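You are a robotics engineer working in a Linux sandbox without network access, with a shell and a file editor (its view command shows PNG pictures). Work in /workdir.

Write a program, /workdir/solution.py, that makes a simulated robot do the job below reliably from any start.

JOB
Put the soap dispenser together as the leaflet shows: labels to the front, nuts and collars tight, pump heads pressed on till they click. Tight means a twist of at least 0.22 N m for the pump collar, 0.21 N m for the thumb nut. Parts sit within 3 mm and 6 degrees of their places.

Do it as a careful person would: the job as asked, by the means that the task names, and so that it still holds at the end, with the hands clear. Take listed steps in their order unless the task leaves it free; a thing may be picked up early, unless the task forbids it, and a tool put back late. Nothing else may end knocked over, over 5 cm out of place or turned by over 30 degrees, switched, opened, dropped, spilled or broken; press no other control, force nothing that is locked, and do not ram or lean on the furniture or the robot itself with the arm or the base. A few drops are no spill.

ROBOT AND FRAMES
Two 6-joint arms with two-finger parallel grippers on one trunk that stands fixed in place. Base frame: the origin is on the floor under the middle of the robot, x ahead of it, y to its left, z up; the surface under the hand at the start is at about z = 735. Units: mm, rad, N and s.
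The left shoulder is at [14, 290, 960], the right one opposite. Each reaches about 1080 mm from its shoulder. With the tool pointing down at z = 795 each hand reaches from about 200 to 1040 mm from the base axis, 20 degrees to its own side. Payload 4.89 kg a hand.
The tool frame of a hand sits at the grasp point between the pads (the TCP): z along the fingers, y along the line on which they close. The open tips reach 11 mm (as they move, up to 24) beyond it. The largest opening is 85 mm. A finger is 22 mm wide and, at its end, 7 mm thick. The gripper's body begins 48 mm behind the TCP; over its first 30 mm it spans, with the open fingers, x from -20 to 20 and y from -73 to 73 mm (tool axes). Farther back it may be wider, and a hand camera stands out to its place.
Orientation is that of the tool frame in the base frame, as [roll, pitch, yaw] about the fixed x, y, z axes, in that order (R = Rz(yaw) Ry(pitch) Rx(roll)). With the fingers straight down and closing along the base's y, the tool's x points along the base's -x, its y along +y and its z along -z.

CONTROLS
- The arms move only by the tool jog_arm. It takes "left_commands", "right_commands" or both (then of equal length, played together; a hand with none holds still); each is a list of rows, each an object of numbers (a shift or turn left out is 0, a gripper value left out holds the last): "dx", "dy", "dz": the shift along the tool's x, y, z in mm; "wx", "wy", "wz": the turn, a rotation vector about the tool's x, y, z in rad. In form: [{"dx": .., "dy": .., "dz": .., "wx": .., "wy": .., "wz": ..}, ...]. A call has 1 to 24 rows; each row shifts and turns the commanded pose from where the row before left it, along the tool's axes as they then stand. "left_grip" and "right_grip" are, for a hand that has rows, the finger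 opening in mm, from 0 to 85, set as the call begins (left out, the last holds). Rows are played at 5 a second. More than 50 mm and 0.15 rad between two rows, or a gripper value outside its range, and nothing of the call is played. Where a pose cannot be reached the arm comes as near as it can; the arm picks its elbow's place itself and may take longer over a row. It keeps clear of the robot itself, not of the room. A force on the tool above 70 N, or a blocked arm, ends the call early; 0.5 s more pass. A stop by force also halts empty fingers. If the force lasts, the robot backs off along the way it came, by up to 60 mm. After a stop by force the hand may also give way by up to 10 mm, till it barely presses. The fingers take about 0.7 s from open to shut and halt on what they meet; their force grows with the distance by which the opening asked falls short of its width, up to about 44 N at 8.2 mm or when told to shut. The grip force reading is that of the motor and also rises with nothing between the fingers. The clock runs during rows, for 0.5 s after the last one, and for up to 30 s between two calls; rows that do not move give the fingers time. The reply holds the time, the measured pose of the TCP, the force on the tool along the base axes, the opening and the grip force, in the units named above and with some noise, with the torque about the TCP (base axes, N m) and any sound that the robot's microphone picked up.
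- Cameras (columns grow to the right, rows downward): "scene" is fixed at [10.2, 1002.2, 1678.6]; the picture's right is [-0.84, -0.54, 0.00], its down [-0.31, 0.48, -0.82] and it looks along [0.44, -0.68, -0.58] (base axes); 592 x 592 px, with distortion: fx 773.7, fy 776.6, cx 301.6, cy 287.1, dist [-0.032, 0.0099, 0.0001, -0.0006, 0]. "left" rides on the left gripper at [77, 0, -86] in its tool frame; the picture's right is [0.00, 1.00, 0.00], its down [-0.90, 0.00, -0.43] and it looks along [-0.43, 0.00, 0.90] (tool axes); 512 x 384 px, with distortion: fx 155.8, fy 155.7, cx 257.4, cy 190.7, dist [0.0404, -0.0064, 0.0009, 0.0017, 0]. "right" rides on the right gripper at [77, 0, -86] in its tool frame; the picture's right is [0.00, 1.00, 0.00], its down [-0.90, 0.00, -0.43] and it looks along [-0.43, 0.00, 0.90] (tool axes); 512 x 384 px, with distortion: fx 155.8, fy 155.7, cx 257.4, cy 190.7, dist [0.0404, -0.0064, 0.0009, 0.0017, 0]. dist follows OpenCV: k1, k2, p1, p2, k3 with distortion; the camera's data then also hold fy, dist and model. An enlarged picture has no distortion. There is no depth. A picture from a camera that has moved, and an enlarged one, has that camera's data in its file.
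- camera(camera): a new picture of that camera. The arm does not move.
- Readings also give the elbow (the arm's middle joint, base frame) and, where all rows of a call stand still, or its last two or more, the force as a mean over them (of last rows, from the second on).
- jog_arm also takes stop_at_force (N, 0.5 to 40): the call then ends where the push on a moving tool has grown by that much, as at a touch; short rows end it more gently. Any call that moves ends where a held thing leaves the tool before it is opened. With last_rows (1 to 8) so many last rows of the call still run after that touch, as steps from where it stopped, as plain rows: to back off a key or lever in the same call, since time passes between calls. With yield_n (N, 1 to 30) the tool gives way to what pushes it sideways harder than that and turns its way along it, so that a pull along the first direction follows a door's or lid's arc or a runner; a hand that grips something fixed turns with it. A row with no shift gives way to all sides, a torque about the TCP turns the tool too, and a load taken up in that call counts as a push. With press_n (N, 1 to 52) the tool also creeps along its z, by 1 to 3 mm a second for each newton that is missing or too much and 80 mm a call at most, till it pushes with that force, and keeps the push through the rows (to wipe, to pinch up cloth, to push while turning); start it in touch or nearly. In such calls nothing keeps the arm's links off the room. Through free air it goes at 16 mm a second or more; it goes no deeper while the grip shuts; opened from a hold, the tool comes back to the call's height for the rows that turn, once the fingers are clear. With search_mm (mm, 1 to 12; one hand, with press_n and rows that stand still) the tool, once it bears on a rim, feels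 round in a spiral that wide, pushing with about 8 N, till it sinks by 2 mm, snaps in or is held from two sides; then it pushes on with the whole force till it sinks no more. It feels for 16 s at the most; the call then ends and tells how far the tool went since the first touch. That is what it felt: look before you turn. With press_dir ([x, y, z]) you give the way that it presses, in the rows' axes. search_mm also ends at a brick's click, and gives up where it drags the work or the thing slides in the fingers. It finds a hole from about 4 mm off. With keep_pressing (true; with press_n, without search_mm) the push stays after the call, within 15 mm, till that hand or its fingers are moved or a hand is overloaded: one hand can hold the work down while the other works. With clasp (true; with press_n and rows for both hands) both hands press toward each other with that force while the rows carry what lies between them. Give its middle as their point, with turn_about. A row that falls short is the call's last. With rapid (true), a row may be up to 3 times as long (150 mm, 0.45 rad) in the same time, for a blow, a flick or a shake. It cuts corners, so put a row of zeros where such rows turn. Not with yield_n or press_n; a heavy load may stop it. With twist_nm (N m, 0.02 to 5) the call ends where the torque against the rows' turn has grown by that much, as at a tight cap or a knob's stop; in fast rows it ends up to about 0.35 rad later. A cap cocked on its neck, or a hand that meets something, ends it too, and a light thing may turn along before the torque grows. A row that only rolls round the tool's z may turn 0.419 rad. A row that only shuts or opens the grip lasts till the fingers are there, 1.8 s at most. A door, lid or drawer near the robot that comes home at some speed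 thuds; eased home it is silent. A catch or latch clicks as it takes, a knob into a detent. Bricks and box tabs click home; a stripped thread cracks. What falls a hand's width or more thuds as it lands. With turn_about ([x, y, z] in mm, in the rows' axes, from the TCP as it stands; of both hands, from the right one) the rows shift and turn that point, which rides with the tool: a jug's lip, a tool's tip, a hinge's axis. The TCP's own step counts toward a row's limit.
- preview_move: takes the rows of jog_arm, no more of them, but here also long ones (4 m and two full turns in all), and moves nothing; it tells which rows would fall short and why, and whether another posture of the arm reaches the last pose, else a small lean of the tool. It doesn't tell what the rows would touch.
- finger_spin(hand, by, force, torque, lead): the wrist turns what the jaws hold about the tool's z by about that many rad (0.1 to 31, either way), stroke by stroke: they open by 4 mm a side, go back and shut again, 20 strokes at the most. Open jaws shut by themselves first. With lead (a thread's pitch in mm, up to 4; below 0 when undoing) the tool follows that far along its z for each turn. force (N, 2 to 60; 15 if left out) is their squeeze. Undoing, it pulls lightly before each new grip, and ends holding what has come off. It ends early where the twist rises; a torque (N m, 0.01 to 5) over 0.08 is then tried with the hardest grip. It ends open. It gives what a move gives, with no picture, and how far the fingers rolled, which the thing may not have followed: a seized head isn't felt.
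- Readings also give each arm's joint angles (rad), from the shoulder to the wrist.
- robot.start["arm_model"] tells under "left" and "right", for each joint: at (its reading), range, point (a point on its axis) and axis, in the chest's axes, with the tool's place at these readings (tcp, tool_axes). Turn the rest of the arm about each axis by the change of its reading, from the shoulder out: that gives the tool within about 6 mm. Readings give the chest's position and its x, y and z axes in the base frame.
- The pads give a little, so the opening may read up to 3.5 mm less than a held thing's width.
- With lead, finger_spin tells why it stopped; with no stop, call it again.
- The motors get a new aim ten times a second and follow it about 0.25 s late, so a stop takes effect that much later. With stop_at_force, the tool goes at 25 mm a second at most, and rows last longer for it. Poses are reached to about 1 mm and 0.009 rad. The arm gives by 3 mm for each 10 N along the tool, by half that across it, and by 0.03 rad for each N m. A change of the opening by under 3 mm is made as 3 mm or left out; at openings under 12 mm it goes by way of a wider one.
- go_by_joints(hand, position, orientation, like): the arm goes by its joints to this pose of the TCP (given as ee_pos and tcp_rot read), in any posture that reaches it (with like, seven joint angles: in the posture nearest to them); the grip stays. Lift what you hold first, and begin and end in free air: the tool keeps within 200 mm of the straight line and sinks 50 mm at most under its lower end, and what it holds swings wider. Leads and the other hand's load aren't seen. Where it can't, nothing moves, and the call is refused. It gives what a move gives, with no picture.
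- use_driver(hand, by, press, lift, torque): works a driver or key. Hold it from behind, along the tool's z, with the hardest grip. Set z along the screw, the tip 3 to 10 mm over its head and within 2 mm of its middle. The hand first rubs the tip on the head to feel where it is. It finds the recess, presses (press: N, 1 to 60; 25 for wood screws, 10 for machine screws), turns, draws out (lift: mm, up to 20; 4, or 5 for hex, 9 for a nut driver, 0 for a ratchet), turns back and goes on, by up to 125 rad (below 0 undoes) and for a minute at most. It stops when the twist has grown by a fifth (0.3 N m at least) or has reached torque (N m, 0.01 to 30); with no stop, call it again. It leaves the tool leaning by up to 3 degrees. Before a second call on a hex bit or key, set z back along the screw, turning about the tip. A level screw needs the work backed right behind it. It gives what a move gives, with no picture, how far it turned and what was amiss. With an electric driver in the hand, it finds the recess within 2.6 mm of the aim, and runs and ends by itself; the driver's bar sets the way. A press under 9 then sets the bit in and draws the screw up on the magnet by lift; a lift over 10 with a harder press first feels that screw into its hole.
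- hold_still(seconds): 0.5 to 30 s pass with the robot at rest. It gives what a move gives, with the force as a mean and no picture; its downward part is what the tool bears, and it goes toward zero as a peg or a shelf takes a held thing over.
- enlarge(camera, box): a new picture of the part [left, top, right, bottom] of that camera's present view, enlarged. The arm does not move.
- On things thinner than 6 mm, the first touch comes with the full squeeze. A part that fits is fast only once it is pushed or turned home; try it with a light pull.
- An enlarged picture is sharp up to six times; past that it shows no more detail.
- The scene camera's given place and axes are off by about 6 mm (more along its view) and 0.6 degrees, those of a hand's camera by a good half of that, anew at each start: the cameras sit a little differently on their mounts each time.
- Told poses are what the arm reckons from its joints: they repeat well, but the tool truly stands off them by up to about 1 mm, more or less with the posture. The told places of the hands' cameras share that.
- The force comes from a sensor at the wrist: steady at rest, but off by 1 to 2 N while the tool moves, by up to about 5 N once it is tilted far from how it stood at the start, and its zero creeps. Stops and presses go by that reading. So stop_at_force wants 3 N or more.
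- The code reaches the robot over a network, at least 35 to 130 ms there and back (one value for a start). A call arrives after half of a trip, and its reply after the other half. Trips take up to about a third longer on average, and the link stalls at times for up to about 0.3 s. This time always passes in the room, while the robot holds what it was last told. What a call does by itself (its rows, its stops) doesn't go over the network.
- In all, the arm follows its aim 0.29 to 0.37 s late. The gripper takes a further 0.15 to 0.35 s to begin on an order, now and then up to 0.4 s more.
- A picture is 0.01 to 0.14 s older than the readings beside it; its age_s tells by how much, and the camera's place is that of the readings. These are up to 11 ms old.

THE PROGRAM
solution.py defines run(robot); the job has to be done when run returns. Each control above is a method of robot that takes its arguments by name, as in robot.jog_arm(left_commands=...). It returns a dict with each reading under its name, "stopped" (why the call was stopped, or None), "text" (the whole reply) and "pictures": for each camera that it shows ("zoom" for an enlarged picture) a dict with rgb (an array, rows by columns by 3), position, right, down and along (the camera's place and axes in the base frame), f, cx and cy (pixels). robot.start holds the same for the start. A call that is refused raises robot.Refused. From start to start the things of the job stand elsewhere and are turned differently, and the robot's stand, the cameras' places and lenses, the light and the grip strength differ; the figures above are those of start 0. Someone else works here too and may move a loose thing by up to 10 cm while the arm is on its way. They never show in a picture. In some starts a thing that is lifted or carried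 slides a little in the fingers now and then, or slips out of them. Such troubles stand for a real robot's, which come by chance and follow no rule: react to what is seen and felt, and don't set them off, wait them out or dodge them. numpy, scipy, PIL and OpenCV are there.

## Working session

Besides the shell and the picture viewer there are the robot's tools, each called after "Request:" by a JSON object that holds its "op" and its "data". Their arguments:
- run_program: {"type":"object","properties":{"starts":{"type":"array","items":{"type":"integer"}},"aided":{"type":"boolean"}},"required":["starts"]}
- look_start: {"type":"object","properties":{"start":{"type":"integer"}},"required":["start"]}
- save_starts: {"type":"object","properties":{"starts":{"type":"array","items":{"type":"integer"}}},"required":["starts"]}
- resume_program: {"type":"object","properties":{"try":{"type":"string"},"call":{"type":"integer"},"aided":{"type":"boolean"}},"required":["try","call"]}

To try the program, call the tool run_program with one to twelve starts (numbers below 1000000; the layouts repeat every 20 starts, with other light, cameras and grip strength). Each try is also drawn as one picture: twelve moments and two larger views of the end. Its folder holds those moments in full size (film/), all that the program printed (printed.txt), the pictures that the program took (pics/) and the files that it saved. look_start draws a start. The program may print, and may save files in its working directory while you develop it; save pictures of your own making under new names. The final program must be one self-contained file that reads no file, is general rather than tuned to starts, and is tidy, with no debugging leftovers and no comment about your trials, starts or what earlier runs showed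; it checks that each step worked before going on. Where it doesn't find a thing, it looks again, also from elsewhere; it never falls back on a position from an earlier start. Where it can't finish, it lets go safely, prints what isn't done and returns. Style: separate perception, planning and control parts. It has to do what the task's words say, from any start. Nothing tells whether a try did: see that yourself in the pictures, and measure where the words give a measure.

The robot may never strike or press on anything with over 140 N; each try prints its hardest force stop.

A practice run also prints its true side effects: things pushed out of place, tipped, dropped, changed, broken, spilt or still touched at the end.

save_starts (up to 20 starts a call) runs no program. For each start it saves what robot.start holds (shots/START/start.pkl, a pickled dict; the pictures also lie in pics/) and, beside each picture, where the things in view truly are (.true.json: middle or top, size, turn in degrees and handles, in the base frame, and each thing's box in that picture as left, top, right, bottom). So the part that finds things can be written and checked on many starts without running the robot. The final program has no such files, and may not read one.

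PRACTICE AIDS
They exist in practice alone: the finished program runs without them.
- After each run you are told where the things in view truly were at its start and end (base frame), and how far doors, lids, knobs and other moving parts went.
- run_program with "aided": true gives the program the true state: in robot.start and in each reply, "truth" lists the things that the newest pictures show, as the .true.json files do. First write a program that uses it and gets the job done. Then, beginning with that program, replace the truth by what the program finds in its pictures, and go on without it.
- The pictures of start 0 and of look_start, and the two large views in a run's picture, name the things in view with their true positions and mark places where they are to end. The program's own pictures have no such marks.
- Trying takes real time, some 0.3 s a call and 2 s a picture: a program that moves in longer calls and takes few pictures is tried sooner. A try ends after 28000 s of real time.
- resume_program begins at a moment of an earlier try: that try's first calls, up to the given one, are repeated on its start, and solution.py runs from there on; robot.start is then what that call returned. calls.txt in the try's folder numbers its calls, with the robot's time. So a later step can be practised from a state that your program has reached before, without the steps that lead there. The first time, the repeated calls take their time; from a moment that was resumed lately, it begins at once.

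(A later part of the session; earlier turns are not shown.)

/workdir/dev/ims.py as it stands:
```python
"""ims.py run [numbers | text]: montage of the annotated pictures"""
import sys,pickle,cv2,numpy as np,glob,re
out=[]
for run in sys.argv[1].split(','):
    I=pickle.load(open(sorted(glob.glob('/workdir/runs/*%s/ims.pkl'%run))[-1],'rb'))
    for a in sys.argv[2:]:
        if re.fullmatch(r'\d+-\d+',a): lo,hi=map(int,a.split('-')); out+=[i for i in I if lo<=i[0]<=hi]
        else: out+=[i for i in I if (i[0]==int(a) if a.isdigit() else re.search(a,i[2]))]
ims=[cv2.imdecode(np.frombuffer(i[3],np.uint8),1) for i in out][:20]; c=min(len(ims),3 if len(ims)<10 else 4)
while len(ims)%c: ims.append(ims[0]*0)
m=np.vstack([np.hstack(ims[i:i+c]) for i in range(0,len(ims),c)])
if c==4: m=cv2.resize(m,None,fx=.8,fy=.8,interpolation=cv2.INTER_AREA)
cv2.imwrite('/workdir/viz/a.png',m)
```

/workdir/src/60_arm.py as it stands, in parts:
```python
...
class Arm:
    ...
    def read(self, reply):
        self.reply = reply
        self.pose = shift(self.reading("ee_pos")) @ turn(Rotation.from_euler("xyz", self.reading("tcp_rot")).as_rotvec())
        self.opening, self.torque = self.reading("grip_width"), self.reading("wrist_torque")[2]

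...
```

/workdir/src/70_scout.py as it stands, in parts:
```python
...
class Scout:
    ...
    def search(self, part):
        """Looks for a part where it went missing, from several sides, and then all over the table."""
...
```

View /workdir/viz/a.png

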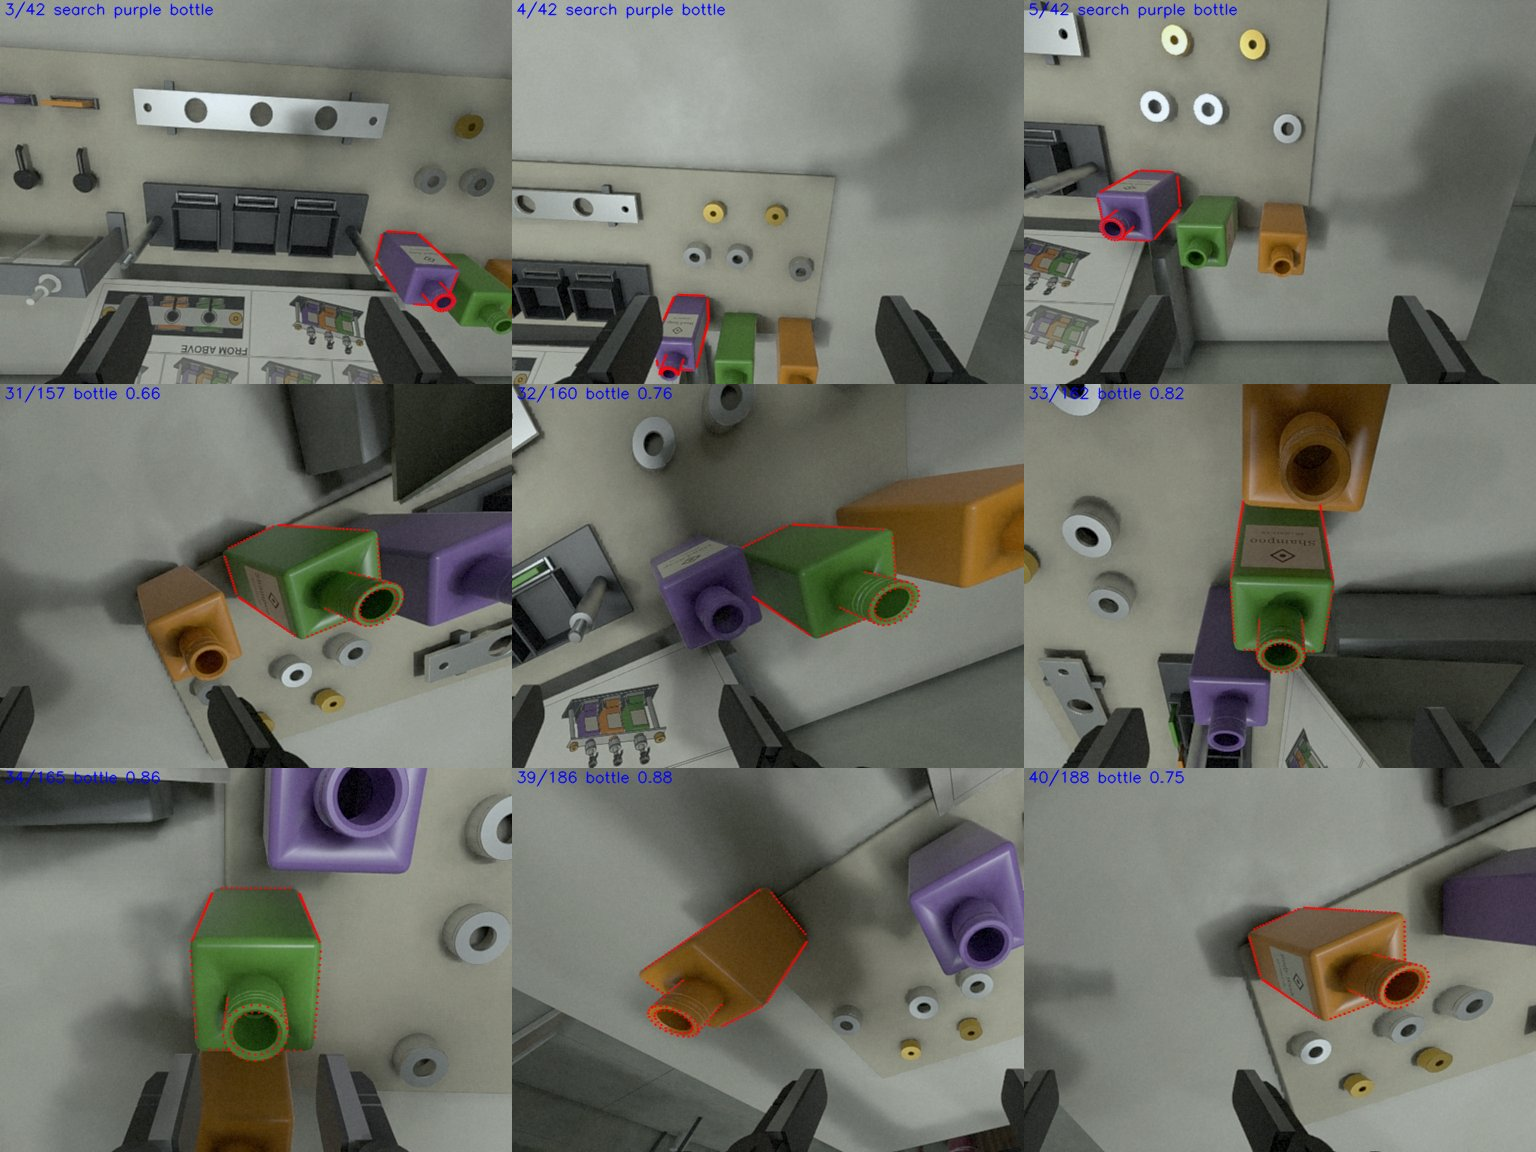

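```bash
cd /workdir && sed -n 212,224p runs/018_start112/printed.txt | cut -c1-200; echo; sed -n 384,392p runs/018_start113/printed.txt | cut -c1-200; sed -n 393,402p runs/018_start113/printed.txt | grep adopt | cut -c1-200; echo; sed -n 496,508p runs/018_start118/printed.txt | grep -v '^    #'| cut -c1-200; echo; sed -n '430,438p;480,492p' runs/018_start119/printed.txt | grep -v '^    #' | cut -c1-200; echo;  sed -n '383,392p' runs/018_start134/printed.txt | grep -v '^    #' | cut -c1-200; echo; sed -n '700,847p' runs/018_start118/printed.txt | grep -E "^[A-Z]|adopt" | cut -c1-150 | head -20; ls runs/018_start112/pics | head -4; cat runs/018_start112/pics/$(ls runs/018_start112/pics | grep json | sed -n 20p); sed -n 20,22p runs/018_start112/calls.txt | cut -c1-200
```

```text
    #181 t309 l n14 {'grip': 36.0} p[686.3, 228.3, 930.5] F[0.3, 0.0, 0.1] Mz0.03 w35.9 g0  
  near bottle [37] score 0.80 (685.0 228.5 747.0 yaw -14.7 tilt 0.0) moved [-0.2   0.39  0.  ] 2.1 TRUE d[-1.   -0.55 -0.5 ] yaw -15.0 tilt 0
    #183 t311 l n2  p[686.4, 228.4, 920.8] F[0.3, 0.0, 0.3] Mz0.02 w35.9 g0  
    #184 t312 l n1  p[685.9, 229.1, 920.9] F[0.4, 0.5, 0.1] Mz0.01 w35.9 g0  
    #185 t314 l n9 {'force': 8} p[685.6, 228.9, 882.0] F[0.2, 0.3, 0.8] Mz0.03 w35.9 g0  
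    #186 t315 l n1 {'grip': 14.0} p[685.6, 228.9, 882.1] F[0.1, 0.2, 0.6] Mz0.02 w23.1 g35  
    #187 t317 l n4  p[685.1, 228.8, 926.8] F[0.5, -0.2, -0.4] Mz0.01 w13.3 g0  
Trying again: the purple bottle slipped out of the fingers.
SEARCH #187 purple bottle real 497
    #188 t320 l n11 {'grip': 85.0} p[675.9, 211.5, 986.7] F[1.0, 0.3, -0.2] Mz0.02 w85.3 g0  
    #190 t324 l n17 {'grip': 85.0} p[675.7, 247.1, 986.8] F[0.4, 0.2, -0.2] Mz0.01 w85.3 g0  
  near bottle  score 0.00 (667.0 93.8 759.0 yaw -90.7 tilt 0.0) moved [ 0.18 -0.04 -0.  ] 0.4 TRUE d[-1.02  0.15 -0.5 ] yaw -91.0 tilt 0
  near bottle  score 0.00 (665.3 15.9 759.0 yaw -91.2 tilt 0.0) moved [0. 0. 0.] 0.0 TRUE d[-0.25 -0.91 -0.5 ] yaw -91.0 tilt 0

  near thumb nut [75] score 0.74 (564.5 344.6 747.0 yaw 0.0 tilt 0.0) moved [-0.83 -0.44  0.  ] 0.0 
    #355 t609 l n2  p[565.1, 344.5, 812.6] F[0.1, -0.2, 0.3] Mz-0.02 w40.1 g0  
    #356 t610 l n1  p[563.6, 344.9, 813.7] F[0.0, -0.2, 0.1] Mz-0.01 w40.1 g0  
    #357 t613 l n9 {'force': 8} p[563.7, 344.8, 773.8] F[-0.2, -0.3, 0.4] Mz0.00 w40.1 g0  
    #358 t614 l n1 {'grip': 18.0} p[563.6, 344.8, 773.9] F[-0.6, -0.1, 0.7] Mz-0.01 w28.1 g38  
    #359 t615 l n3  p[564.0, 345.2, 804.5] F[-0.1, 0.1, -1.0] Mz-0.01 w28.1 g38  
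MOUNT #359 ('thumb nut', (135, 0, 122.7)) (704.0 151.3 869.7 yaw -77.7 tilt 0.0) real 974
    #360 t617 l n17  p[563.6, 344.8, 940.1] F[-0.3, -0.1, -0.4] Mz-0.02 w18.0 g0 STOP the held thing left the tool; the commanded pose i ['heard: thud']
Trying again: the thumb nut slipped out of the fingers.
  adopt thumb nut False [0.0, 0.0] (691.3 -118.4 877.3 yaw 87.3 tilt 0.0) [76, 77]
  adopt thumb nut True [0.82, 0.53, 0.41, 0.34] (565.5 345.7 747.0 yaw -0.0 tilt 0.0) [78, 79]

  near pump collar [97] score 0.66 (667.9 222.6 747.0 yaw 0.0 tilt 0.0) moved [-9.71  3.89 -0.  ] 0.0 TRUE d[-36.92  17.36   0.  ] yaw -89.0 tilt 0
  near pump collar [98] score 0.05 (651.9 215.6 747.0 yaw -0.0 tilt 0.0) moved [-15.99  -7.04  -0.  ] 0.0 TRUE d[-20.93  24.4    0.  ] yaw -89.0 tilt 0
Trying again: the pump collar isn't where it should be.
SEARCH #451 pump collar real 1536
  near pump collar  score 0.00 (730.4 -2.4 886.6 yaw -91.4 tilt 0.0) moved [0. 0. 0.] 0.0 TRUE d[ 0.56 -0.55 -8.56] yaw 88.0 tilt 0
  near pump collar  score 0.00 (727.5 -80.5 886.6 yaw -91.4 tilt 0.0) moved [0. 0. 0.] 0.0 TRUE d[ 3.46 77.48 -8.56] yaw 88.0 tilt 0
  near pump collar  score 0.00 (726.7 -158.0 886.6 yaw -91.4 tilt 0.0) moved [0. 0. 0.] 0.0 TRUE d[  4.27 155.03  -8.56] yaw 88.0 tilt 0
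  adopt pump collar False [0.0, 0.0, 0.0] (730.4 -2.4 886.6 yaw -91.4 tilt 0.0) [99, 100]
  adopt pump collar True [0.75, 0.53, 0.38, 0.26] (594.6 256.4 747.0 yaw -0.0 tilt 0.0) [101, 102]
PICK #455 pump collar left w34 tilt 15 real 1558

  near dip pump [79] score 0.62 (788.8 -225.0 751.0 yaw -93.0 tilt 0.0) moved [ -4.18 -74.86  -0.  ] 0.0 TRUE d[-0.81  0.    0.  ] yaw -93.0 tilt 0
  near dip pump [80] score 0.69 (784.9 -300.4 751.0 yaw -93.0 tilt 0.0) moved [ -3.91 -75.38   0.  ] 0.0 TRUE d[-0.9   0.38  0.  ] yaw -93.0 tilt 0
  near dip pump [81] score 0.77 (785.3 -301.2 751.0 yaw -93.0 tilt 0.0) moved [ 0.41 -0.8   0.  ] 0.0 TRUE d[-1.31  1.18  0.  ] yaw -93.0 tilt 0
Trying again: the dip pump has moved.
PICK #403 dip pump right w14 tilt 15 real 1223
  near dip pump [82] score 0.69 (787.6 -225.9 751.0 yaw -93.0 tilt 0.0) moved [-1.47 -0.67 -0.  ] 0.0 TRUE d[0.37 0.91 0.  ] yaw -93.0 tilt 0
PICK #444 dip pump right w14 tilt 30 real 1341
  near dip pump [94] score 0.07 (790.9 -327.5 751.0 yaw -93.0 tilt 0.0) moved [  5.59 -26.36  -0.  ] 0.0 TRUE d[  1.1  177.55   0.  ] yaw -93.0 tilt 0
Trying again: the dip pump isn't where it should be.
SEARCH #446 dip pump real 1344
  near dip pump  score 0.68 (791.8 -150.3 751.0 yaw -93.0 tilt 0.0) moved [-1.6   0.28 -0.  ] 0.0 TRUE d[0.2  0.33 0.  ] yaw -93.0 tilt 0
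  near dip pump  score 0.09 (792.0 -224.6 751.0 yaw -93.0 tilt 0.0) moved [ 2.48  0.88 -0.  ] 0.0 TRUE d[ 0.05 74.63  0.  ] yaw -93.0 tilt 0
  near dip pump  score 0.11 (787.5 -301.2 751.0 yaw -93.0 tilt 0.0) moved [ 2.   -0.81  0.  ] 0.0 TRUE d[  4.46 151.22   0.  ] yaw -93.0 tilt 0
  near dip pump  score 0.00 (772.8 153.4 773.5 yaw -92.9 tilt 0.0) moved [0. 0. 0.] 0.0 TRUE d[ -4.76 -77.42   0.5 ] yaw -78.0 tilt 0
  near dip pump  score 0.00 (768.7 76.0 773.5 yaw -92.9 tilt 0.0) moved [0. 0. 0.] 0.0 TRUE d[-0.66 -0.03  0.5 ] yaw -78.0 tilt 0
  near dip pump  score 0.00 (765.1 -2.1 773.5 yaw -92.9 tilt 0.0) moved [0. 0. 0.] 0.0 TRUE d[-0.14  1.11  0.5 ] yaw -63.0 tilt 0

PICK #353 dip pump left w14 tilt 15 real 1054
  near dip pump [73] score 0.68 (839.6 -162.1 751.0 yaw -88.3 tilt 0.0) moved [  0.45 -74.58  -0.  ] 0.0 TRUE d[1.42 0.06 0.  ] yaw -88.0 tilt 0
  near dip pump [74] score 0.67 (839.6 -162.0 751.0 yaw -88.3 tilt 0.0) moved [-0.02  0.06 -0.  ] 0.0 TRUE d[ 1.44 -0.    0.  ] yaw -88.0 tilt 0
Trying again: the dip pump has moved.
PICK #356 dip pump left w14 tilt 30 real 1059
  near dip pump [75] score 0.65 (839.0 -161.3 751.0 yaw -88.3 tilt 0.0) moved [-0.55  0.74 -0.  ] 0.0 TRUE d[ 1.99 -0.74  0.  ] yaw -88.0 tilt 0

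PICK #629 pump head right w26 tilt 0 real 2354
MOUNT #636 ('pump head', (78, 0, 169)) (727.1 -157.3 916.0 yaw -91.4 tilt 0.0) real 2391
PRESS #649 pump head real 2436
PICK #664 pump head left w26 tilt 0 real 2486
MOUNT #672 ('pump head', (0, 0, 169)) (729.0 -79.3 916.0 yaw -91.3 tilt 0.0) real 2508
Trying again: the pump head isn't where it should be.
SEARCH #684 pump head real 2548
  adopt pump head False [0.35, 0.06, 0.49] (730.5 -2.2 921.0 yaw -92.4 tilt 0.0) [167, 168]
  adopt pump head False [0.39, 0.35, 0.34, 0.33] (804.0 -133.2 742.9 yaw 28.9 tilt 69.0) [169, 170]
  adopt pump head False [0.33, 0.08, 0.41] (730.5 -1.0 921.0 yaw -90.3 tilt 0.0) [171, 172, 173]
  adopt pump head False [0.35, 0.31, 0.29, 0.27] (804.0 -133.2 742.9 yaw 28.8 tilt 69.0) [174, 175, 176]
  adopt pump head False [0.0, 0.0, 0.0] (730.6 -2.3 921.0 yaw -91.4 tilt 0.0) [177, 178]
  adopt pump head False [0.3, 0.29, 0.26, 0.26] (556.1 334.1 754.9 yaw -42.6 tilt 69.0) [179, 180]
  adopt pump head False [0.0, 0.0, 0.0] (730.6 -2.3 921.0 yaw -91.4 tilt 0.0) [181, 182]
  adopt pump head False [0.51, 0.35, 0.32, 0.29] (539.1 347.6 735.0 yaw 88.6 tilt 0.0) [183, 184]
  adopt pump head False [0.0, 0.0, 0.0] (730.6 -2.3 921.0 yaw -91.4 tilt 0.0) [185, 186]
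  adopt pump head False [0.33, 0.3, 0.25, 0.23] (599.6 23.1 754.9 yaw -115.6 tilt 69.0) [187, 188]
  adopt pump head False [0.64, 0.19, 0.0] (730.0 0.6 921.0 yaw -91.7 tilt 0.0) [189, 190]
  adopt pump head False [0.34, 0.34, 0.34, 0.33] (807.0 -0.6 742.9 yaw 141.7 tilt 69.0) [191, 192]
  adopt pump head False [0.0, 0.0, 0.0] (730.6 -2.3 921.0 yaw -91.4 tilt 0.0) [193, 194]
000_left.json
000_left.png
000_right.json
000_right.png
{"position": [440.8, 11.7, 937.3], "right": [-0.0061, 1.0, 0.0035], "down": [0.9019, 0.004, 0.432], "along": [0.4319, 0.0059, -0.9019], "f": 538.2, "cx": 254.7, "cy": 216.8, "age_s": 0.079}20 41.8 s jog_arm
21 41.9 s enlarge
22 43.9 s jog_arm
```

```bash
cd /workdir && cat > dev/st1.py <<'EOF'
import re,glob,numpy as np,collections,sys
np.set_printoptions(precision=2,suppress=True,linewidth=200)
D=collections.defaultdict(list)
for f in sorted(glob.glob('/workdir/runs/%s_*/printed.txt'%sys.argv[1])):
    for l in open(f):
        m=re.match(r'  inhand (.*?) (\d+) score (\S+) was (\S+) \[(.*?)\] \[(.*?)\] (?:TRUE d\[(.*?)\] yaw (\S+) tilt (\S+))?',l)
        if m:
            v=lambda s:np.array(s.split(),float)
            d=v(m[7]) if m[7] else np.full(3,99)
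            D[m[1]].append((f.split('/')[3],int(m[2]),float(m[3]),float(m[4]),v(m[5]),v(m[6]),d,m[9]))
for k,L in D.items():
    A=np.array([np.r_[x[2],x[3],x[4],x[5]] for x in L]); T=np.array([x[6] for x in L if np.linalg.norm(x[6])<25]).reshape(-1,3)
    print(k,len(L),'mean',A.mean(0),'sd',A.std(0),'true',len(T),T.mean(0),T.std(0))
    for x in L:
        if 1.8<np.linalg.norm(x[6])<25 or np.linalg.norm(x[4])>2.6 or np.linalg.norm(x[5])>2.7: print('    ',*x)
EOF
python3 dev/st1.py '01[78]'
```

```text
name tag 59 mean [ 0.84  0.69 -0.76 -0.05  0.7   0.03 -1.29  0.  ] sd [0.06 0.11 1.38 0.13 2.02 0.15 0.93 0.16] true 59 [ 0.08 -0.09 -0.15] [1.06 0.38 1.38]
     017_start107 14 0.79 0.61 [-2.56  0.07  2.54] [ 0.06  0.4  -0.12] [ 0.74 -0.75 -0.12] 0
     017_start109 20 0.85 0.15 [-0.53 -0.21  6.08] [ 0.07 -0.85  0.05] [-0.29 -0.09 -5.14] 0
     017_start109 23 0.85 0.78 [-0.08  0.14 -0.58] [-0.08 -0.07  0.01] [-1.11  0.21  1.5 ] 1
     018_start113 8 0.82 0.82 [-2.12  0.    3.06] [ 0.   -0.9  -0.02] [ 0.36 -0.22 -0.51] 0
     018_start113 18 0.85 0.68 [-3.36 -0.17  4.44] [ 0.1   1.5  -0.05] [-0.   -0.32 -0.9 ] 0
     018_start113 21 0.87 0.73 [ 2.68 -0.08 -4.51] [ 0.01 -3.78  0.02] [-3.89  0.3   3.21] 1
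     018_start113 24 0.85 0.77 [ 2.04  0.09 -2.47] [-0.05 -1.95 -0.02] [-0.11  0.51 -0.32] 3
     018_start113 33 1.0 0.97 [-3.37  0.    3.56] [-0.1  -3.52  0.16] [-0.54 -0.13  1.05] 1
     018_start119 24 0.85 0.64 [-4.35  0.17  4.84] [-0.17  0.84  0.08] [ 0.2  -0.06 -0.4 ] 0
     018_start119 27 0.83 0.8 [ 3.41 -0.19 -4.37] [-0.02 -2.34  0.16] [-4.13  0.03  5.25] 1
     018_start121 5 0.68 0.42 [-4.91  0.05  8.06] [-0.02  1.81 -0.03] [-0.68 -0.04 -3.4 ] 0
     018_start121 8 0.65 0.61 [ 3.6  -0.3  -5.03] [ 0.1  -2.98  0.11] [4.1  0.53 4.86] 2
bottle 73 mean [ 0.7   0.65  0.74  0.04 -0.66  0.02 -0.3   0.03] sd [0.18 0.18 0.58 0.18 0.91 0.18 0.41 0.14] true 73 [ 0.03  0.17 -0.28] [0.52 0.46 0.95]
     017_start103 32 0.81 0.83 [ 0.25 -0.03 -0.15] [ 0.1   0.56 -0.  ] [ 0.84 -0.01 -3.1 ] 0
     017_start104 33 0.69 0.19 [ 2.62  0.64 -2.07] [0.13 1.48 0.37] [0.17 1.28 0.59] 2
     018_start112 46 0.6 0.58 [0.26 0.19 0.72] [0.1  0.14 0.06] [-0.78 -0.84 -4.4 ] 0
     018_start112 49 0.67 0.49 [-0.46  0.32  2.95] [-0.1  -1.46  0.13] [-0.41 -1.01 -3.4 ] 1
     018_start121 29 0.78 0.75 [-0.15 -0.04  2.76] [-0.02 -0.7  -0.02] [ 0.53  0.61 -3.6 ] 1
lock bar 17 mean [ 0.83  0.78  0.24  0.02 -0.63  0.01 -1.15  0.03] sd [0.03 0.05 0.42 0.09 0.39 0.01 0.34 0.18] true 17 [ 0.15 -0.07  0.06] [0.39 0.49 0.33]
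thumb nut 34 mean [ 0.73  0.55  0.09  0.01  0.09  0.01 -1.93  0.  ] sd [0.03 0.22 0.54 0.17 1.08 0.04 1.36 0.  ] true 0 [nan nan nan] [nan nan nan]
     017_start103 47 0.74 0.62 [-0.78  0.06  0.38] [ 0.03 -3.3  -0.  ] [99 99 99] None
     017_start104 59 0.69 -0.07 [-0.5   0.1   3.88] [ 0.02 -3.17 -0.  ] [99 99 99] None
     017_start106 52 0.76 0.73 [-0.11  0.09  0.13] [ 0.03 -3.46 -0.  ] [99 99 99] None
     017_start107 52 0.77 0.7 [ 0.11  0.05 -0.17] [ 0.03 -3.31 -0.  ] [99 99 99] None
     017_start108 57 0.69 0.67 [-0.29  0.05 -0.11] [ 0.01 -3.06 -0.  ] [99 99 99] None
     017_start108 68 0.71 0.42 [-0.73 -0.07  0.03] [-0.04 -2.71 -0.  ] [99 99 99] None
     018_start111 56 0.79 0.7 [-0.55  0.11  0.57] [ 0.02 -3.15 -0.  ] [99 99 99] None
     018_start111 67 0.75 0.73 [-0.4   0.03  0.36] [-0.01 -3.5   0.  ] [99 99 99] None
     018_start112 59 0.7 0.62 [-0.37  0.23  0.65] [ 0.08 -3.6  -0.01] [99 99 99] None
     018_start112 70 0.74 0.55 [0.08 0.17 0.36] [ 0.04 -3.12 -0.  ] [99 99 99] None
     018_start113 81 0.74 0.36 [0.4  0.31 0.28] [ 0.03 -3.69 -0.  ] [99 99 99] None
     018_start116 44 0.75 0.68 [-0.32 -0.09  0.25] [-0.03 -3.47  0.  ] [99 99 99] None
     018_start118 46 0.78 -0.01 [-0.25  0.    2.8 ] [-0.01 -0.69 -0.  ] [99 99 99] None
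     018_start118 57 0.75 -0.06 [ 1.28 -0.06  2.69] [-0.02 -1.29  0.01] [99 99 99] None
     018_start120 50 0.71 0.65 [ 0.01 -0.04  0.15] [ 0.   -3.44 -0.  ] [99 99 99] None
     018_start121 68 0.74 0.47 [ 0.55 -0.08  0.01] [-0.04 -3.09  0.  ] [99 99 99] None
     018_start134 52 0.73 0.48 [-0.82 -0.28  0.16] [-0.02 -3.74 -0.  ] [99 99 99] None
     018_start134 63 0.74 0.63 [-0.56 -0.18  0.93] [-0.04 -3.77  0.  ] [99 99 99] None
dip pump 53 mean [ 0.51  0.41 -1.43 -0.09  1.87 -0.06  0.01  0.  ] sd [0.07 0.09 0.85 0.17 1.28 0.18 0.8  0.03] true 53 [ 0.32 -0.03  0.1 ] [0.65 0.45 0.78]
     017_start104 70 0.55 0.49 [-1.39 -0.02  2.37] [-0.17  0.09  0.05] [ 0.3   0.   -0.28] 1
     017_start104 82 0.49 0.38 [-1.23 -0.22  2.58] [-0.12  0.86  0.  ] [ 0.86 -0.13  0.2 ] 0
     017_start106 74 0.63 0.58 [-1.21 -0.03  2.34] [-0.06  0.41 -0.  ] [-0.55  0.07  0.5 ] 0
     017_start107 80 0.54 0.48 [-1.9  -0.01  2.24] [-0.15  0.38  0.  ] [ 0.72 -0.32 -0.2 ] 0
     017_start107 86 0.43 0.35 [-1.86 -0.12  3.86] [-0.09  0.72  0.  ] [-0.23 -0.31  0.1 ] 0
     017_start108 86 0.53 0.48 [-1.25 -0.05  2.56] [-0.19  0.28  0.  ] [ 0.18 -0.23  0.3 ] 0
     017_start108 92 0.44 0.38 [-2.44 -0.05  2.68] [-0.08 -0.03  0.  ] [ 0.72 -0.04  0.3 ] 0
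     017_start109 79 0.55 0.45 [-2.19  0.11  2.65] [-0.23 -0.24  0.06] [ 0.3   0.9  -0.59] 0
     017_start109 85 0.47 0.4 [-2.06  0.01  2.72] [-0.1   0.28 -0.  ] [-0.34 -0.09  0.3 ] 0
     017_start109 91 0.44 0.34 [-2.31 -0.07  2.81] [ 0.    0.08 -0.  ] [-0.05 -0.22  0.2 ] 0
     018_start111 90 0.46 0.33 [-1.31  0.2   2.52] [-0.16 -0.08 -0.  ] [-0.26 -0.55 -0.  ] 0
     018_start112 81 0.61 0.51 [-1.69 -0.16  3.03] [-0.06 -0.05 -0.  ] [ 1.02  0.31 -0.8 ] 0
     018_start112 93 0.48 0.42 [-1.6   0.01  2.06] [-0.04  0.2   0.  ] [ 0.77  0.44 -0.1 ] 0
     018_start113 98 0.47 0.34 [-1.58  0.08  4.66] [-0.24  0.28 -0.  ] [ 0.5  -0.47 -2.4 ] 0
     018_start113 102 0.48 0.45 [0.07 0.06 0.34] [ 0.08  0.07 -0.  ] [-0.89 -0.77  2.36] 0
     018_start116 66 0.53 0.51 [-1.88 -0.01  2.34] [-0.05  0.12  0.01] [ 0.09 -0.22  0.23] 0
     018_start118 68 0.6 0.5 [-1.78 -0.12  1.96] [ 0.21  0.16 -0.  ] [ 0.72 -0.15 -0.  ] 0
     018_start118 74 0.55 0.45 [-1.97 -0.12  1.91] [-0.02 -0.01 -0.  ] [ 0.62 -0.61 -0.1 ] 0
     018_start119 98 0.51 0.43 [-4.45 -0.06 -0.  ] [ 0.08 -4.92 -0.02] [ 0.78 -0.95  0.3 ] 0
     018_start120 72 0.58 0.52 [-1.75  0.09  2.29] [-0.15  0.31 -0.  ] [-0.08  0.07 -0.1 ] 0
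     018_start120 78 0.52 0.44 [-2.   -0.07  1.97] [-0.01 -0.17  0.  ] [0.31 0.06 0.1 ] 0
     018_start121 79 0.4 0.24 [-1.66 -0.15  2.79] [-0.28  0.75  0.  ] [0.24 0.35 0.3 ] 1
     018_start121 85 0.5 0.3 [-2.38 -0.19  2.03] [-0.3   0.25  0.  ] [0.84 0.61 0.4 ] 0
     018_start122 69 0.6 0.44 [-1.51 -0.32  2.52] [0.1 0.1 0. ] [ 0.1  -0.05 -0.1 ] 0
     018_start134 76 0.54 0.42 [-1.8  -0.14  2.5 ] [ 0.09 -0.42 -0.05] [ 1.95 -0.03 -0.64] 0
     018_start134 84 0.52 0.39 [-2.69 -0.23  4.8 ] [-0.26  0.84  0.07] [ 1.29 -0.29 -0.05] 0
     018_start134 88 0.53 0.48 [ 1.84  0.25 -4.27] [-0.   -0.75  0.  ] [-2.32  1.41  4.02] 1
     018_start134 94 0.54 0.46 [-1.79 -0.1   2.43] [-0.12  0.25  0.03] [ 0.38  1.34 -0.4 ] 0
pump collar 51 mean [ 0.65  0.55 -0.02  0.03 -0.13  0.02 -0.65  0.  ] sd [0.05 0.11 0.31 0.23 0.33 0.07 0.51 0.  ] true 51 [-0.06  0.16  0.07] [0.43 0.42 0.4 ]
pump head 56 mean [ 0.7   0.57 -0.65 -0.04  1.06 -0.01 -0.17  0.27] sd [0.07 0.14 1.09 0.18 1.61 0.11 5.45 0.71] true 36 [ 0.04 -0.09  0.05] [0.59 0.5  0.5 ]
     017_start104 148 0.49 0.21 [-2.97  0.    1.43] [-0.09  7.67  0.94] [  2.02  78.4  -62.84] 0
     017_start109 158 0.73 0.49 [-1.37 -0.16  2.3 ] [-0.05 -1.5  -0.55] [ -5.52  78.28 -62.33] 1
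     018_start112 135 0.55 0.3 [-2.63  0.01  1.55] [-0.1   6.49  1.56] [0.12 1.4  0.2 ] 0
     018_start112 139 0.55 0.5 [ 0.48  0.13 -0.87] [-0.02  0.34  0.25] [-2.53  0.22  1.7 ] 7
     018_start121 133 0.64 0.41 [-1.65 -0.15  1.41] [-0.03  2.96  1.17] [ 0.28 -0.2   0.  ] 0
     018_start122 147 0.52 0.09 [-5.44  0.24  7.58] [  0.63 -27.66   2.65] [ -7.3   78.74 -63.  ] 1
     018_start122 155 0.65 0.44 [ 4.29  0.13 -7.54] [-0.42 27.16  3.1 ] [ -6.49  79.36 -61.92] 1/workdir/dev/st1.py:13: RuntimeWarning: Mean of empty slice.
  print(k,len(L),'mean',A.mean(0),'sd',A.std(0),'true',len(T),T.mean(0),T.std(0))
numpy/_core/_methods.py:136: RuntimeWarning: invalid value encountered in divide
  ret = um.true_divide(
numpy/_core/_methods.py:222: RuntimeWarning: Degrees of freedom <= 0 for slice
  ret = _var(a, axis=axis, dtype=dtype, out=out, ddof=ddof,
numpy/_core/_methods.py:180: RuntimeWarning: invalid value encountered in divide
  arrmean = um.true_divide(arrmean, div, out=arrmean,
numpy/_core/_methods.py:211: RuntimeWarning: invalid value encountered in divide
  ret = um.true_divide(
```

```bash
cd /workdir && for p in "017_start109 name.tag.20" "018_start121 name.tag.5" "017_start103 bottle.32" "018_start112 bottle.46" "018_start112 bottle.49" "018_start121 bottle.29" "018_start113 pump.98" "017_start104 nut.59" "018_start118 nut.46" "018_start118 nut.57"; do set -- $p; awk -v pat="inhand.*$2 " '/^PICK/{p=$0} /^(MOUNT|SET_DOWN)/{m=$0} /^    #/{l=$0} $0~pat{print p; print m; print l; print; exit}' runs/$1/printed.txt | cut -c1-150; done
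cat > dev/st2.py <<'EOF'
import re,glob,numpy as np,sys
for f in sorted(glob.glob('/workdir/runs/%s_*/printed.txt'%sys.argv[1])):
    T=open(f).read(); out=[]
    for blk in re.split(r'\n(?=PICK)',T):
        if not re.match(r'PICK #\d+ pump head',blk) or 'MOUNT' not in blk: continue
        tilt=re.search(r'tilt (\d+)',blk)[1]
        g=re.search(r"\{'grip': 16.0\} p\[(.*?)\]",blk); z0=float(g[1].split(',')[2])
        r=re.search(r"MOUNT.*?\{'grip': 38.0\} p\[(.*?)\]([^\n]*)",blk,re.S)
        if not r: continue
        F=re.findall(r"'force': 1[58]\} p\[.*?\] F\[(.*?)\]",blk)
        sc=re.findall(r"near dip pump \[\d+\] score (\S+)",blk)
        out.append('t%s h%.1f F(%s) s%s%s'%(tilt,float(r[1].split(',')[2])-z0-169,'|'.join(x.replace(' ','') for x in F),sc[-1],' FELL' if 'thud' in blk or 'Trying' in blk else ''))
    print(f.split('/')[3][4:],' ; '.join(out))
EOF
python3 dev/st2.py '01[78]'
```

```text
PICK #104 purple name tag right w46 tilt 0 real 268
MOUNT #111 ('name tag', (78, -38.9, 12)) (679.2 -31.2 759.0 yaw -87.2 tilt 0.0) real 277
    #112 t223 r n14  p[672.7, -31.3, 861.4] F[-0.7, -1.1, -0.3] Mz0.00 w45.9 g36  
  inhand name tag 20 score 0.85 was 0.15 [-0.53 -0.21  6.08] [ 0.07 -0.85  0.05] TRUE d[-0.29 -0.09 -5.14] yaw -87.0 tilt 0
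PICK #44 green name tag right w46 tilt 0 real 246
MOUNT #51 ('name tag', (-78, -38.9, 12)) (786.5 -48.7 759.0 yaw 91.7 tilt 0.0) real 256
    #53 t140 r n7  p[790.1, -47.8, 859.5] F[0.0, 0.2, -0.1] Mz0.00 w46.1 g44  
  inhand name tag 5 score 0.68 was 0.42 [-4.91  0.05  8.06] [-0.02  1.81 -0.03] TRUE d[-0.68 -0.04 -3.4 ] yaw 92.0 tilt 0
PICK #146 orange bottle left w24 tilt 0 real 345
MOUNT #153 ('bottle', (0, 0, 12)) (665.5 -11.1 759.0 yaw -88.4 tilt 0.0) real 352
    #154 t283 l n22  p[665.3, -12.1, 973.1] F[0.4, -0.3, 0.5] Mz0.01 w23.2 g31  
  inhand bottle 32 score 0.81 was 0.83 [ 0.25 -0.03 -0.15] [ 0.1   0.56 -0.  ] TRUE d[ 0.84 -0.01 -3.1 ] yaw -88.0 tilt 0
PICK #197 purple bottle left w24 tilt 0 real 516
MOUNT #204 ('bottle', (78, 0, 12)) (663.7 -62.1 759.0 yaw -91.2 tilt 0.0) real 526
    #205 t349 l n17  p[664.9, -62.5, 973.6] F[0.7, -0.1, -0.8] Mz0.01 w23.1 g35  
  inhand bottle 46 score 0.60 was 0.58 [0.26 0.19 0.72] [0.1  0.14 0.06] TRUE d[-0.78 -0.84 -4.4 ] yaw -91.0 tilt 0
PICK #197 purple bottle left w24 tilt 0 real 516
MOUNT #204 ('bottle', (78, 0, 12)) (663.7 -62.1 759.0 yaw -91.2 tilt 0.0) real 526
    #248 t401 l n1  p[663.5, -62.2, 972.6] F[0.3, 0.3, -0.9] Mz0.01 w23.1 g35  
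  inhand bottle 49 score 0.67 was 0.49 [-0.46  0.32  2.95] [-0.1  -1.46  0.13] TRUE d[-0.41 -1.01 -3.4 ] yaw -91.0 tilt 1
PICK #154 green bottle left w24 tilt 0 real 467
MOUNT #161 ('bottle', (-78, 0, 12)) (746.7 -49.4 759.0 yaw 91.6 tilt 0.0) real 477
    #162 t316 l n23  p[749.2, -48.7, 972.8] F[0.0, 0.1, 0.0] Mz0.01 w23.3 g42  
  inhand bottle 29 score 0.78 was 0.75 [-0.15 -0.04  2.76] [-0.02 -0.7  -0.02] TRUE d[ 0.53  0.61 -3.6 ] yaw 92.0 tilt 1
PICK #452 dip pump right w14 tilt 0 real 1379
MOUNT #459 ('dip pump', (0, 0, 26.5)) (696.0 16.9 773.5 yaw -62.7 tilt 0.0) real 1395
    #460 t808 r n12  p[696.5, 16.6, 1089.9] F[0.6, -0.2, 0.4] Mz0.01 w13.7 g39  
  inhand dip pump 98 score 0.47 was 0.34 [-1.58  0.08  4.66] [-0.24  0.28 -0.  ] TRUE d[ 0.5  -0.47 -2.4 ] yaw -50.0 tilt 0
PICK #314 thumb nut left w28 tilt 0 real 882
MOUNT #321 ('thumb nut', (135, 0, 122.7)) (700.9 -97.2 869.7 yaw -91.4 tilt 0.0) real 897
    #322 t556 l n20  p[702.8, -99.0, 962.0] F[-0.6, 0.7, -0.7] Mz0.00 w27.3 g38  
  inhand thumb nut 59 score 0.69 was -0.07 [-0.5   0.1   3.88] [ 0.02 -3.17 -0.  ] 
PICK #203 thumb nut right w28 tilt 0 real 563
MOUNT #211 ('thumb nut', (-135, 0, 122.7)) (732.3 54.6 869.7 yaw 28.9 tilt 0.0) real 579
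    #212 t371 r n12  p[732.4, 54.6, 961.5] F[-0.6, -0.1, -0.4] Mz-0.01 w27.2 g38  
  inhand thumb nut 46 score 0.78 was -0.01 [-0.25  0.    2.8 ] [-0.01 -0.69 -0.  ] 
PICK #271 thumb nut right w28 tilt 15 real 796
MOUNT #278 ('thumb nut', (135, 0, 122.7)) (726.1 -215.6 869.7 yaw -16.4 tilt 0.0) real 812
    #279 t491 r n20  p[723.8, -221.7, 964.5] F[-0.2, 0.6, 0.2] Mz-0.01 w27.2 g37  
  inhand thumb nut 57 score 0.75 was -0.06 [ 1.28 -0.06  2.69] [-0.02 -1.29  0.01] 
start103 t0 h6.1 F(-0.9,1.1,12.9) s0.58 ; t0 h4.3 F(-3.6,-0.9,11.0) s0.60 ; t0 h5.4 F(-1.2,-1.1,10.5) s0.28
start104 t0 h5.7 F(-2.2,0.8,10.2) s0.52 ; t0 h6.0 F(-0.6,-0.1,9.9) s0.65 ; t0 h6.7 F(-2.3,-0.2,11.6) s0.59
start106 t0 h6.3 F(0.0,0.5,10.2) s0.60 ; t0 h5.6 F(-2.4,-1.9,11.5) s0.62 ; t0 h5.6 F(0.1,-0.3,0.5|-2.0,-0.7,10.8) s0.21
start107 t0 h5.9 F(-0.7,-1.3,11.3) s0.73 ; t0 h5.7 F(-1.3,-0.5,10.0) s0.61 ; t15 h7.0 F(-1.2,-0.3,11.1) s0.48
start108 t0 h5.4 F(-0.1,0.0,-0.8|-0.6,0.1,12.1) s0.55 ; t0 h5.6 F(-1.6,1.1,9.9) s0.58 ; t0 h5.3 F(-1.0,-0.3,11.6) s0.49
start109 t0 h5.5 F(-1.4,-0.7,11.9) s0.61 ; t0 h6.9 F(-2.1,-1.4,10.2) s0.58 ; t0 h6.8 F(-1.3,-1.2,8.8) s0.26
start111 t0 h5.5 F(-1.4,1.4,11.6) s0.60 ; t0 h6.3 F(-0.3,-0.6,10.8) s0.64 ; t0 h5.4 F(1.0,-0.4,0.3|-1.0,-1.3,13.1) s0.16
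start112 t0 h7.9 F(0.9,0.4,8.2) s0.66 ; t0 h5.3 F(-1.4,-1.0,11.4) s0.64 ; t0 h5.3 F(-0.3,0.1,0.7|-0.6,0.1,1.2|-0.3,0.0,0.0|-1.2,-0.7,9.2) s0.19
start113 t0 h5.8 F(1.0,0.3,12.1) s0.62 ; t0 h5.8 F(-0.2,-0.5,11.6) s0.64 ; t0 h5.5 F(-0.3,-0.8,12.0) s0.74
start116 t0 h5.7 F(-0.9,0.1,11.0) s0.52 ; t0 h6.2 F(-1.0,1.5,11.5) s0.26 ; t0 h5.9 F(-1.1,-0.7,12.0) s0.56
start117 t0 h5.7 F(-0.7,-0.9,11.9) s0.70 ; t0 h6.0 F(1.5,-0.5,-0.2|-0.9,-0.7,10.3) s0.66 ; t0 h5.4 F(0.8,0.1,-0.3|-0.6,-1.1,9.1) s0.19
start118 t0 h4.6 F(-0.9,-1.2,10.9) s0.22 ; t0 h6.7 F(-2.0,-2.3,13.1) s0.23 FELL ; t0 h5.7 F(-1.2,-1.2,10.8) s0.69 ; t0 h6.6 F(-0.3,1.0,13.1) s0.67 FELL
start119 t0 h6.7 F(-0.3,1.5,11.8) s0.44 ; t0 h7.0 F(-1.5,1.6,10.1) s0.55 ; t0 h5.1 F(-1.6,-1.2,10.3) s0.22
start120 t0 h6.0 F(-1.1,-1.2,12.3) s0.68 ; t0 h5.1 F(0.5,-0.2,1.1|0.0,-1.0,10.3) s0.19 ; t15 h5.7 F(-2.0,-2.4,12.6) s0.48
start121 t0 h9.8 F(0.2,0.8,1.1) s0.49 FELL ; t0 h5.5 F(0.7,-1.2,10.5) s0.55
start122 t0 h5.0 F(-2.2,0.4,10.6) s0.56 ; t0 h4.5 F(-1.4,-0.7,11.4) s0.12 ; t0 h5.8 F(1.4,-2.0,2.5|1.3,-1.6,2.9|1.3,-1.6,2.4|1.1,-2.1,3.9|1.0,-1.3,2.6|1.1,-1.7,3.4|1.6,-1.9,2.5|0.9,-1.8,3.7|2.0,-1.6,3.3|1.7,-1.7,2.4|1.4,-1.6,3.9|1.5,-1.1,2.5|1.4,-1.5,2.0|1.4,-1.2,2.0|1.6,-1.5,2.4|2.0,-1.5,2.4|1.4,-1.8,2.7|1.5,-1.4,2.3|-0.2,-2.4,11.4) s0.42
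start125 
start134 t0 h6.3 F(0.2,0.1,0.1|-1.1,1.6,11.5) s0.51 ; t0 h5.7 F(-0.4,1.4,9.5) s0.65 ; t15 h6.1 F(0.0,-0.5,9.6) s0.76
```

```bash
cd /workdir && awk '/^PICK #664/,/^SEARCH #684/' runs/018_start118/printed.txt | cut -c1-170; python3 dev/ims.py 018_start118 161-166 169-170 176; grep -hE -A4 "'force': 1[58]\}.*(1[0-9]|[89])\.[0-9]\] Mz" runs/01[78]*/printed.txt | grep "near pump head" | awk '{print $6,$9,$NF}' | tr '\n' ';'
```

```text
PICK #664 pump head left w26 tilt 0 real 2486
    #665 t1196 r n24  p[330.1, -345.1, 1079.6] F[-0.6, -0.2, 0.8] Mz0.02 w50.4 g0  
    #666 t1201 l n20 {'grip': 38.0} p[601.7, -5.9, 827.5] F[-0.1, 0.3, 1.1] Mz0.01 w37.6 g0  
  near pump head [161] score 0.86 (600.5 -4.3 747.0 yaw -118.7 tilt 0.0) moved [ 0.03  0.11 -0.  ] 0.6 TRUE d[128.95  -5.03 168.5 ] yaw -91.0 tilt 0
    #668 t1202 l n2  p[600.4, -4.3, 816.7] F[0.0, -0.4, 0.5] Mz0.02 w37.6 g0  
    #669 t1203 l n1  p[600.4, -4.4, 816.9] F[-0.1, -0.3, 0.8] Mz0.01 w37.6 g0  
    #670 t1206 l n9 {'force': 8} p[600.5, -4.3, 777.2] F[0.7, -0.1, 0.8] Mz0.02 w37.6 g0  
    #671 t1207 l n1 {'grip': 16.0} p[600.5, -4.3, 777.2] F[0.6, 0.0, 0.9] Mz0.02 w25.6 g38  
    #672 t1208 l n2  p[600.2, -4.1, 804.1] F[0.3, -0.4, 0.1] Mz0.00 w25.6 g38  
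MOUNT #672 ('pump head', (0, 0, 169)) (729.0 -79.3 916.0 yaw -91.3 tilt 0.0) real 2508
    #673 t1211 l n12  p[728.8, -77.8, 1008.5] F[0.6, 0.4, 0.2] Mz0.01 w25.6 g38  
  inhand pump head 162 score 0.66 was 0.53 [-0.76 -0.2   0.76] [-0.04 -0.23 -0.15] TRUE d[  2.46  75.61 -62.76] yaw -91.0 tilt 0
  near stand [163, 164] score 0.55 (729.5 -81.0 747.0 yaw -91.4 tilt 0.0) moved [-0.61 -0.62  0.  ] 0.2 TRUE d[-0.5  -0.13 -0.02] yaw -92.0 tilt 0
  near dip pump [165] score 0.67 (728.2 -80.3 773.5 yaw -76.4 tilt 0.0) moved [-0.21 -0.45  0.  ] 0.0 TRUE d[-0.18  0.33  0.48] yaw -77.0 tilt 0
    #677 t1215 l n1  p[728.1, -78.6, 1008.9] F[0.7, 0.4, 0.8] Mz0.01 w25.6 g38  
    #678 t1217 l n4  p[728.4, -78.6, 962.0] F[0.1, 0.2, 0.4] Mz0.02 w25.6 g38  
    #679 t1218 l n1  p[728.0, -80.2, 960.9] F[-0.3, -0.2, 0.8] Mz0.02 w25.6 g38  
    #680 t1219 l n5 {'force': 15} p[728.3, -80.6, 952.7] F[-0.3, 1.0, 13.1] Mz0.02 w25.6 g37  
    #681 t1220 l n1  p[728.4, -80.5, 952.8] F[0.6, -0.2, 1.6] Mz0.02 w25.6 g37  
    #682 t1222 l n1 {'grip': 38.0} p[728.4, -80.5, 952.8] F[0.7, -0.4, 1.3] Mz0.02 w38.0 g0  
    #683 t1223 l n3  p[728.3, -80.8, 1003.3] F[-0.3, -0.5, -0.3] Mz0.01 w38.0 g0  
  near pump head [166] score 0.14 (727.5 -77.0 922.5 yaw -96.5 tilt 0.0) moved [-0.65  3.33  0.  ] 5.1 TRUE d[ 3.71 73.28 -7.  ] yaw -91.0 tilt 0
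Trying again: the pump head isn't where it should be.
SEARCH #684 pump head real 2548
0.72 922.0 1;0.78 921.5 0;0.78 921.3 0;0.75 921.6 0;0.71 921.3 0;0.65 922.6 0;0.75 921.8 0;0.75 921.7 0;0.74 921.6 0;0.73 921.9 0;0.74 921.6 0;0.70 922.8 1;0.78 921.3 1;0.76 921.4 0;0.73 921.2 0;0.79 921.5 0;0.72 921.7 0;0.68 920.8 1;0.81 921.5 0;0.80 921.6 0;0.80 921.3 0;0.65 920.5 6;0.78 921.2 0;0.77 921.3 1;0.87 921.5 0;0.79 921.8 0;0.79 921.5 1;0.74 921.2 0;0.74 921.9 0;0.68 921.8 1;0.76 921.6 0;0.79 921.9 1;0.62 921.2 0;0.66 921.3 0;0.05 922.7 1;0.83 920.9 0;0.14 922.5 0;0.73 922.7 0;0.74 922.9 0;0.80 921.1 0;0.75 922.0 0;0.66 921.1 5;0.69 921.8 0;0.85 921.4 1;0.79 921.0 0;0.74 921.4 0;0.67 922.0 1;0.79 922.3 1;0.76 921.7 0;0.86 922.0 0;
```

View /workdir/viz/a.png

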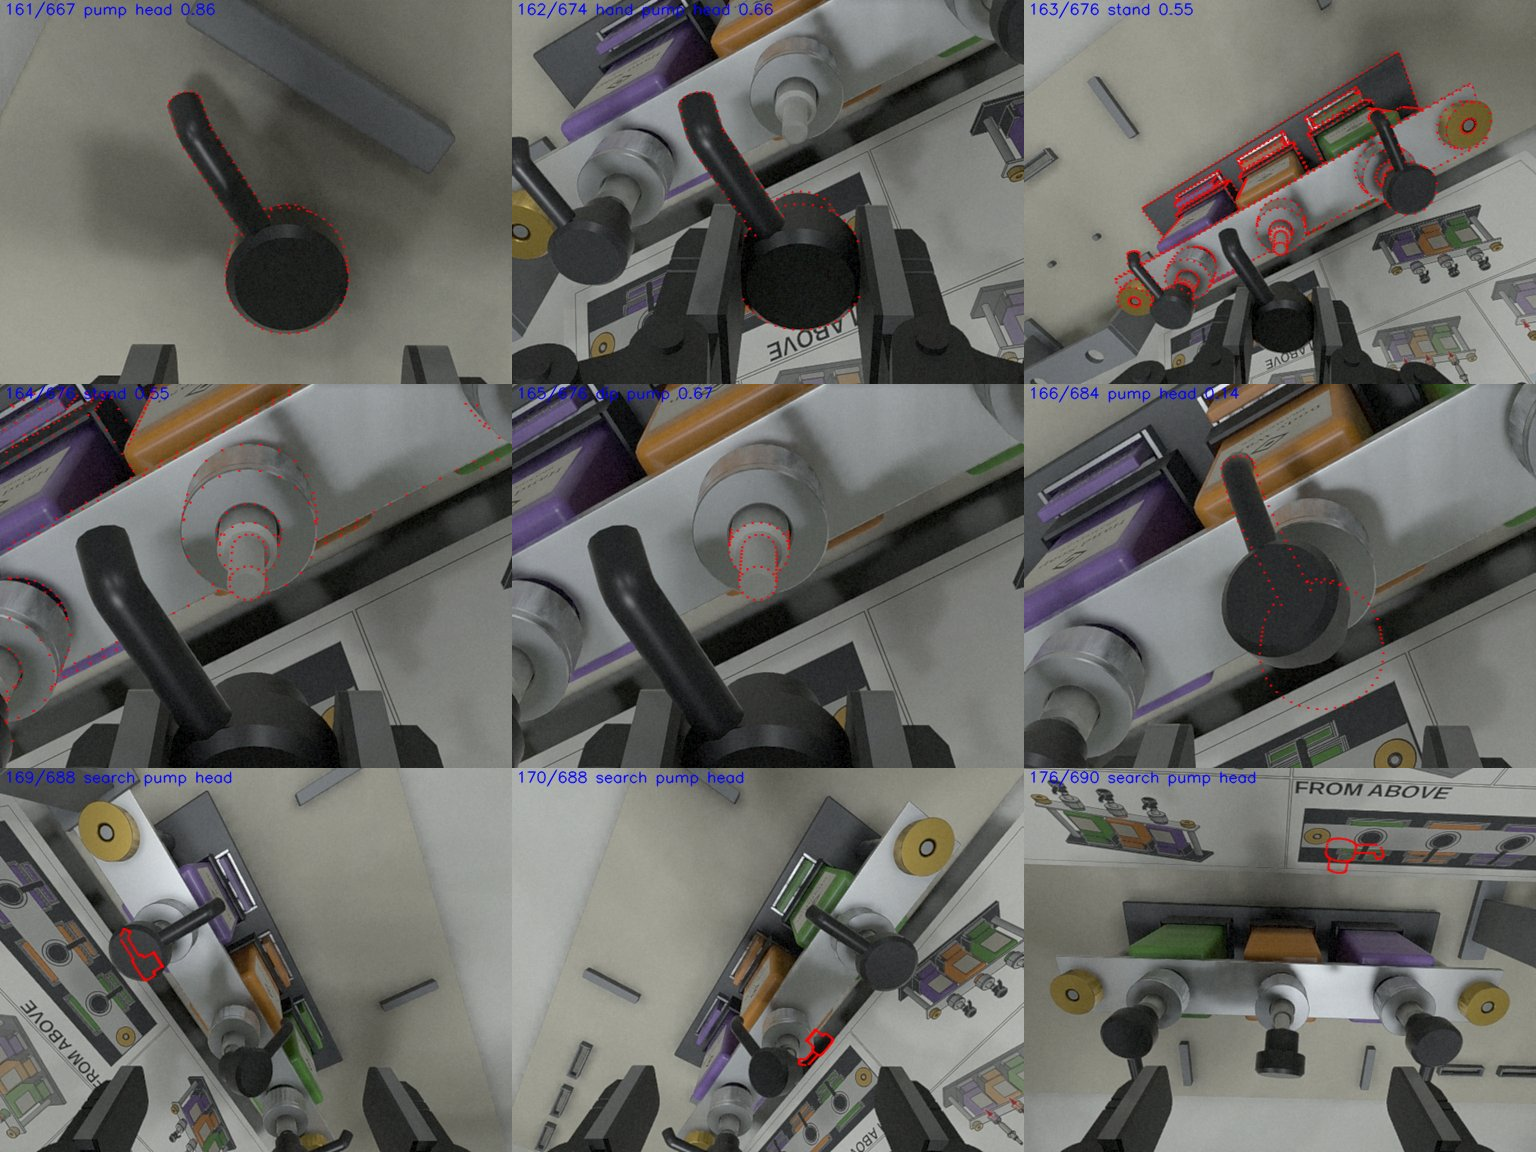

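```bash
cd /workdir && cat > solution.py <<'EOF'
import numpy as np
def run(robot):
    s='left'
    def jog(dz=0,**k):
        r=robot.jog_arm(**{s+'_commands':[dict(dz=dz),{}]},**k)
        print('%.1f'%dz,r[s+'_ee_pos'],r[s+'_contact_force'],r[s+'_grip_width'],[l for l in r['text'].split('\n') if 'heard' in l] or '')
        return r
    jog(4)
    for i in range(30):
        r=jog(1)
        if 'snap' in r['text'] or r[s+'_contact_force'][2]>45: break
    robot.enlarge(camera=s,box=[200,170,320,260])
EOF
```

```text
(no output)
```

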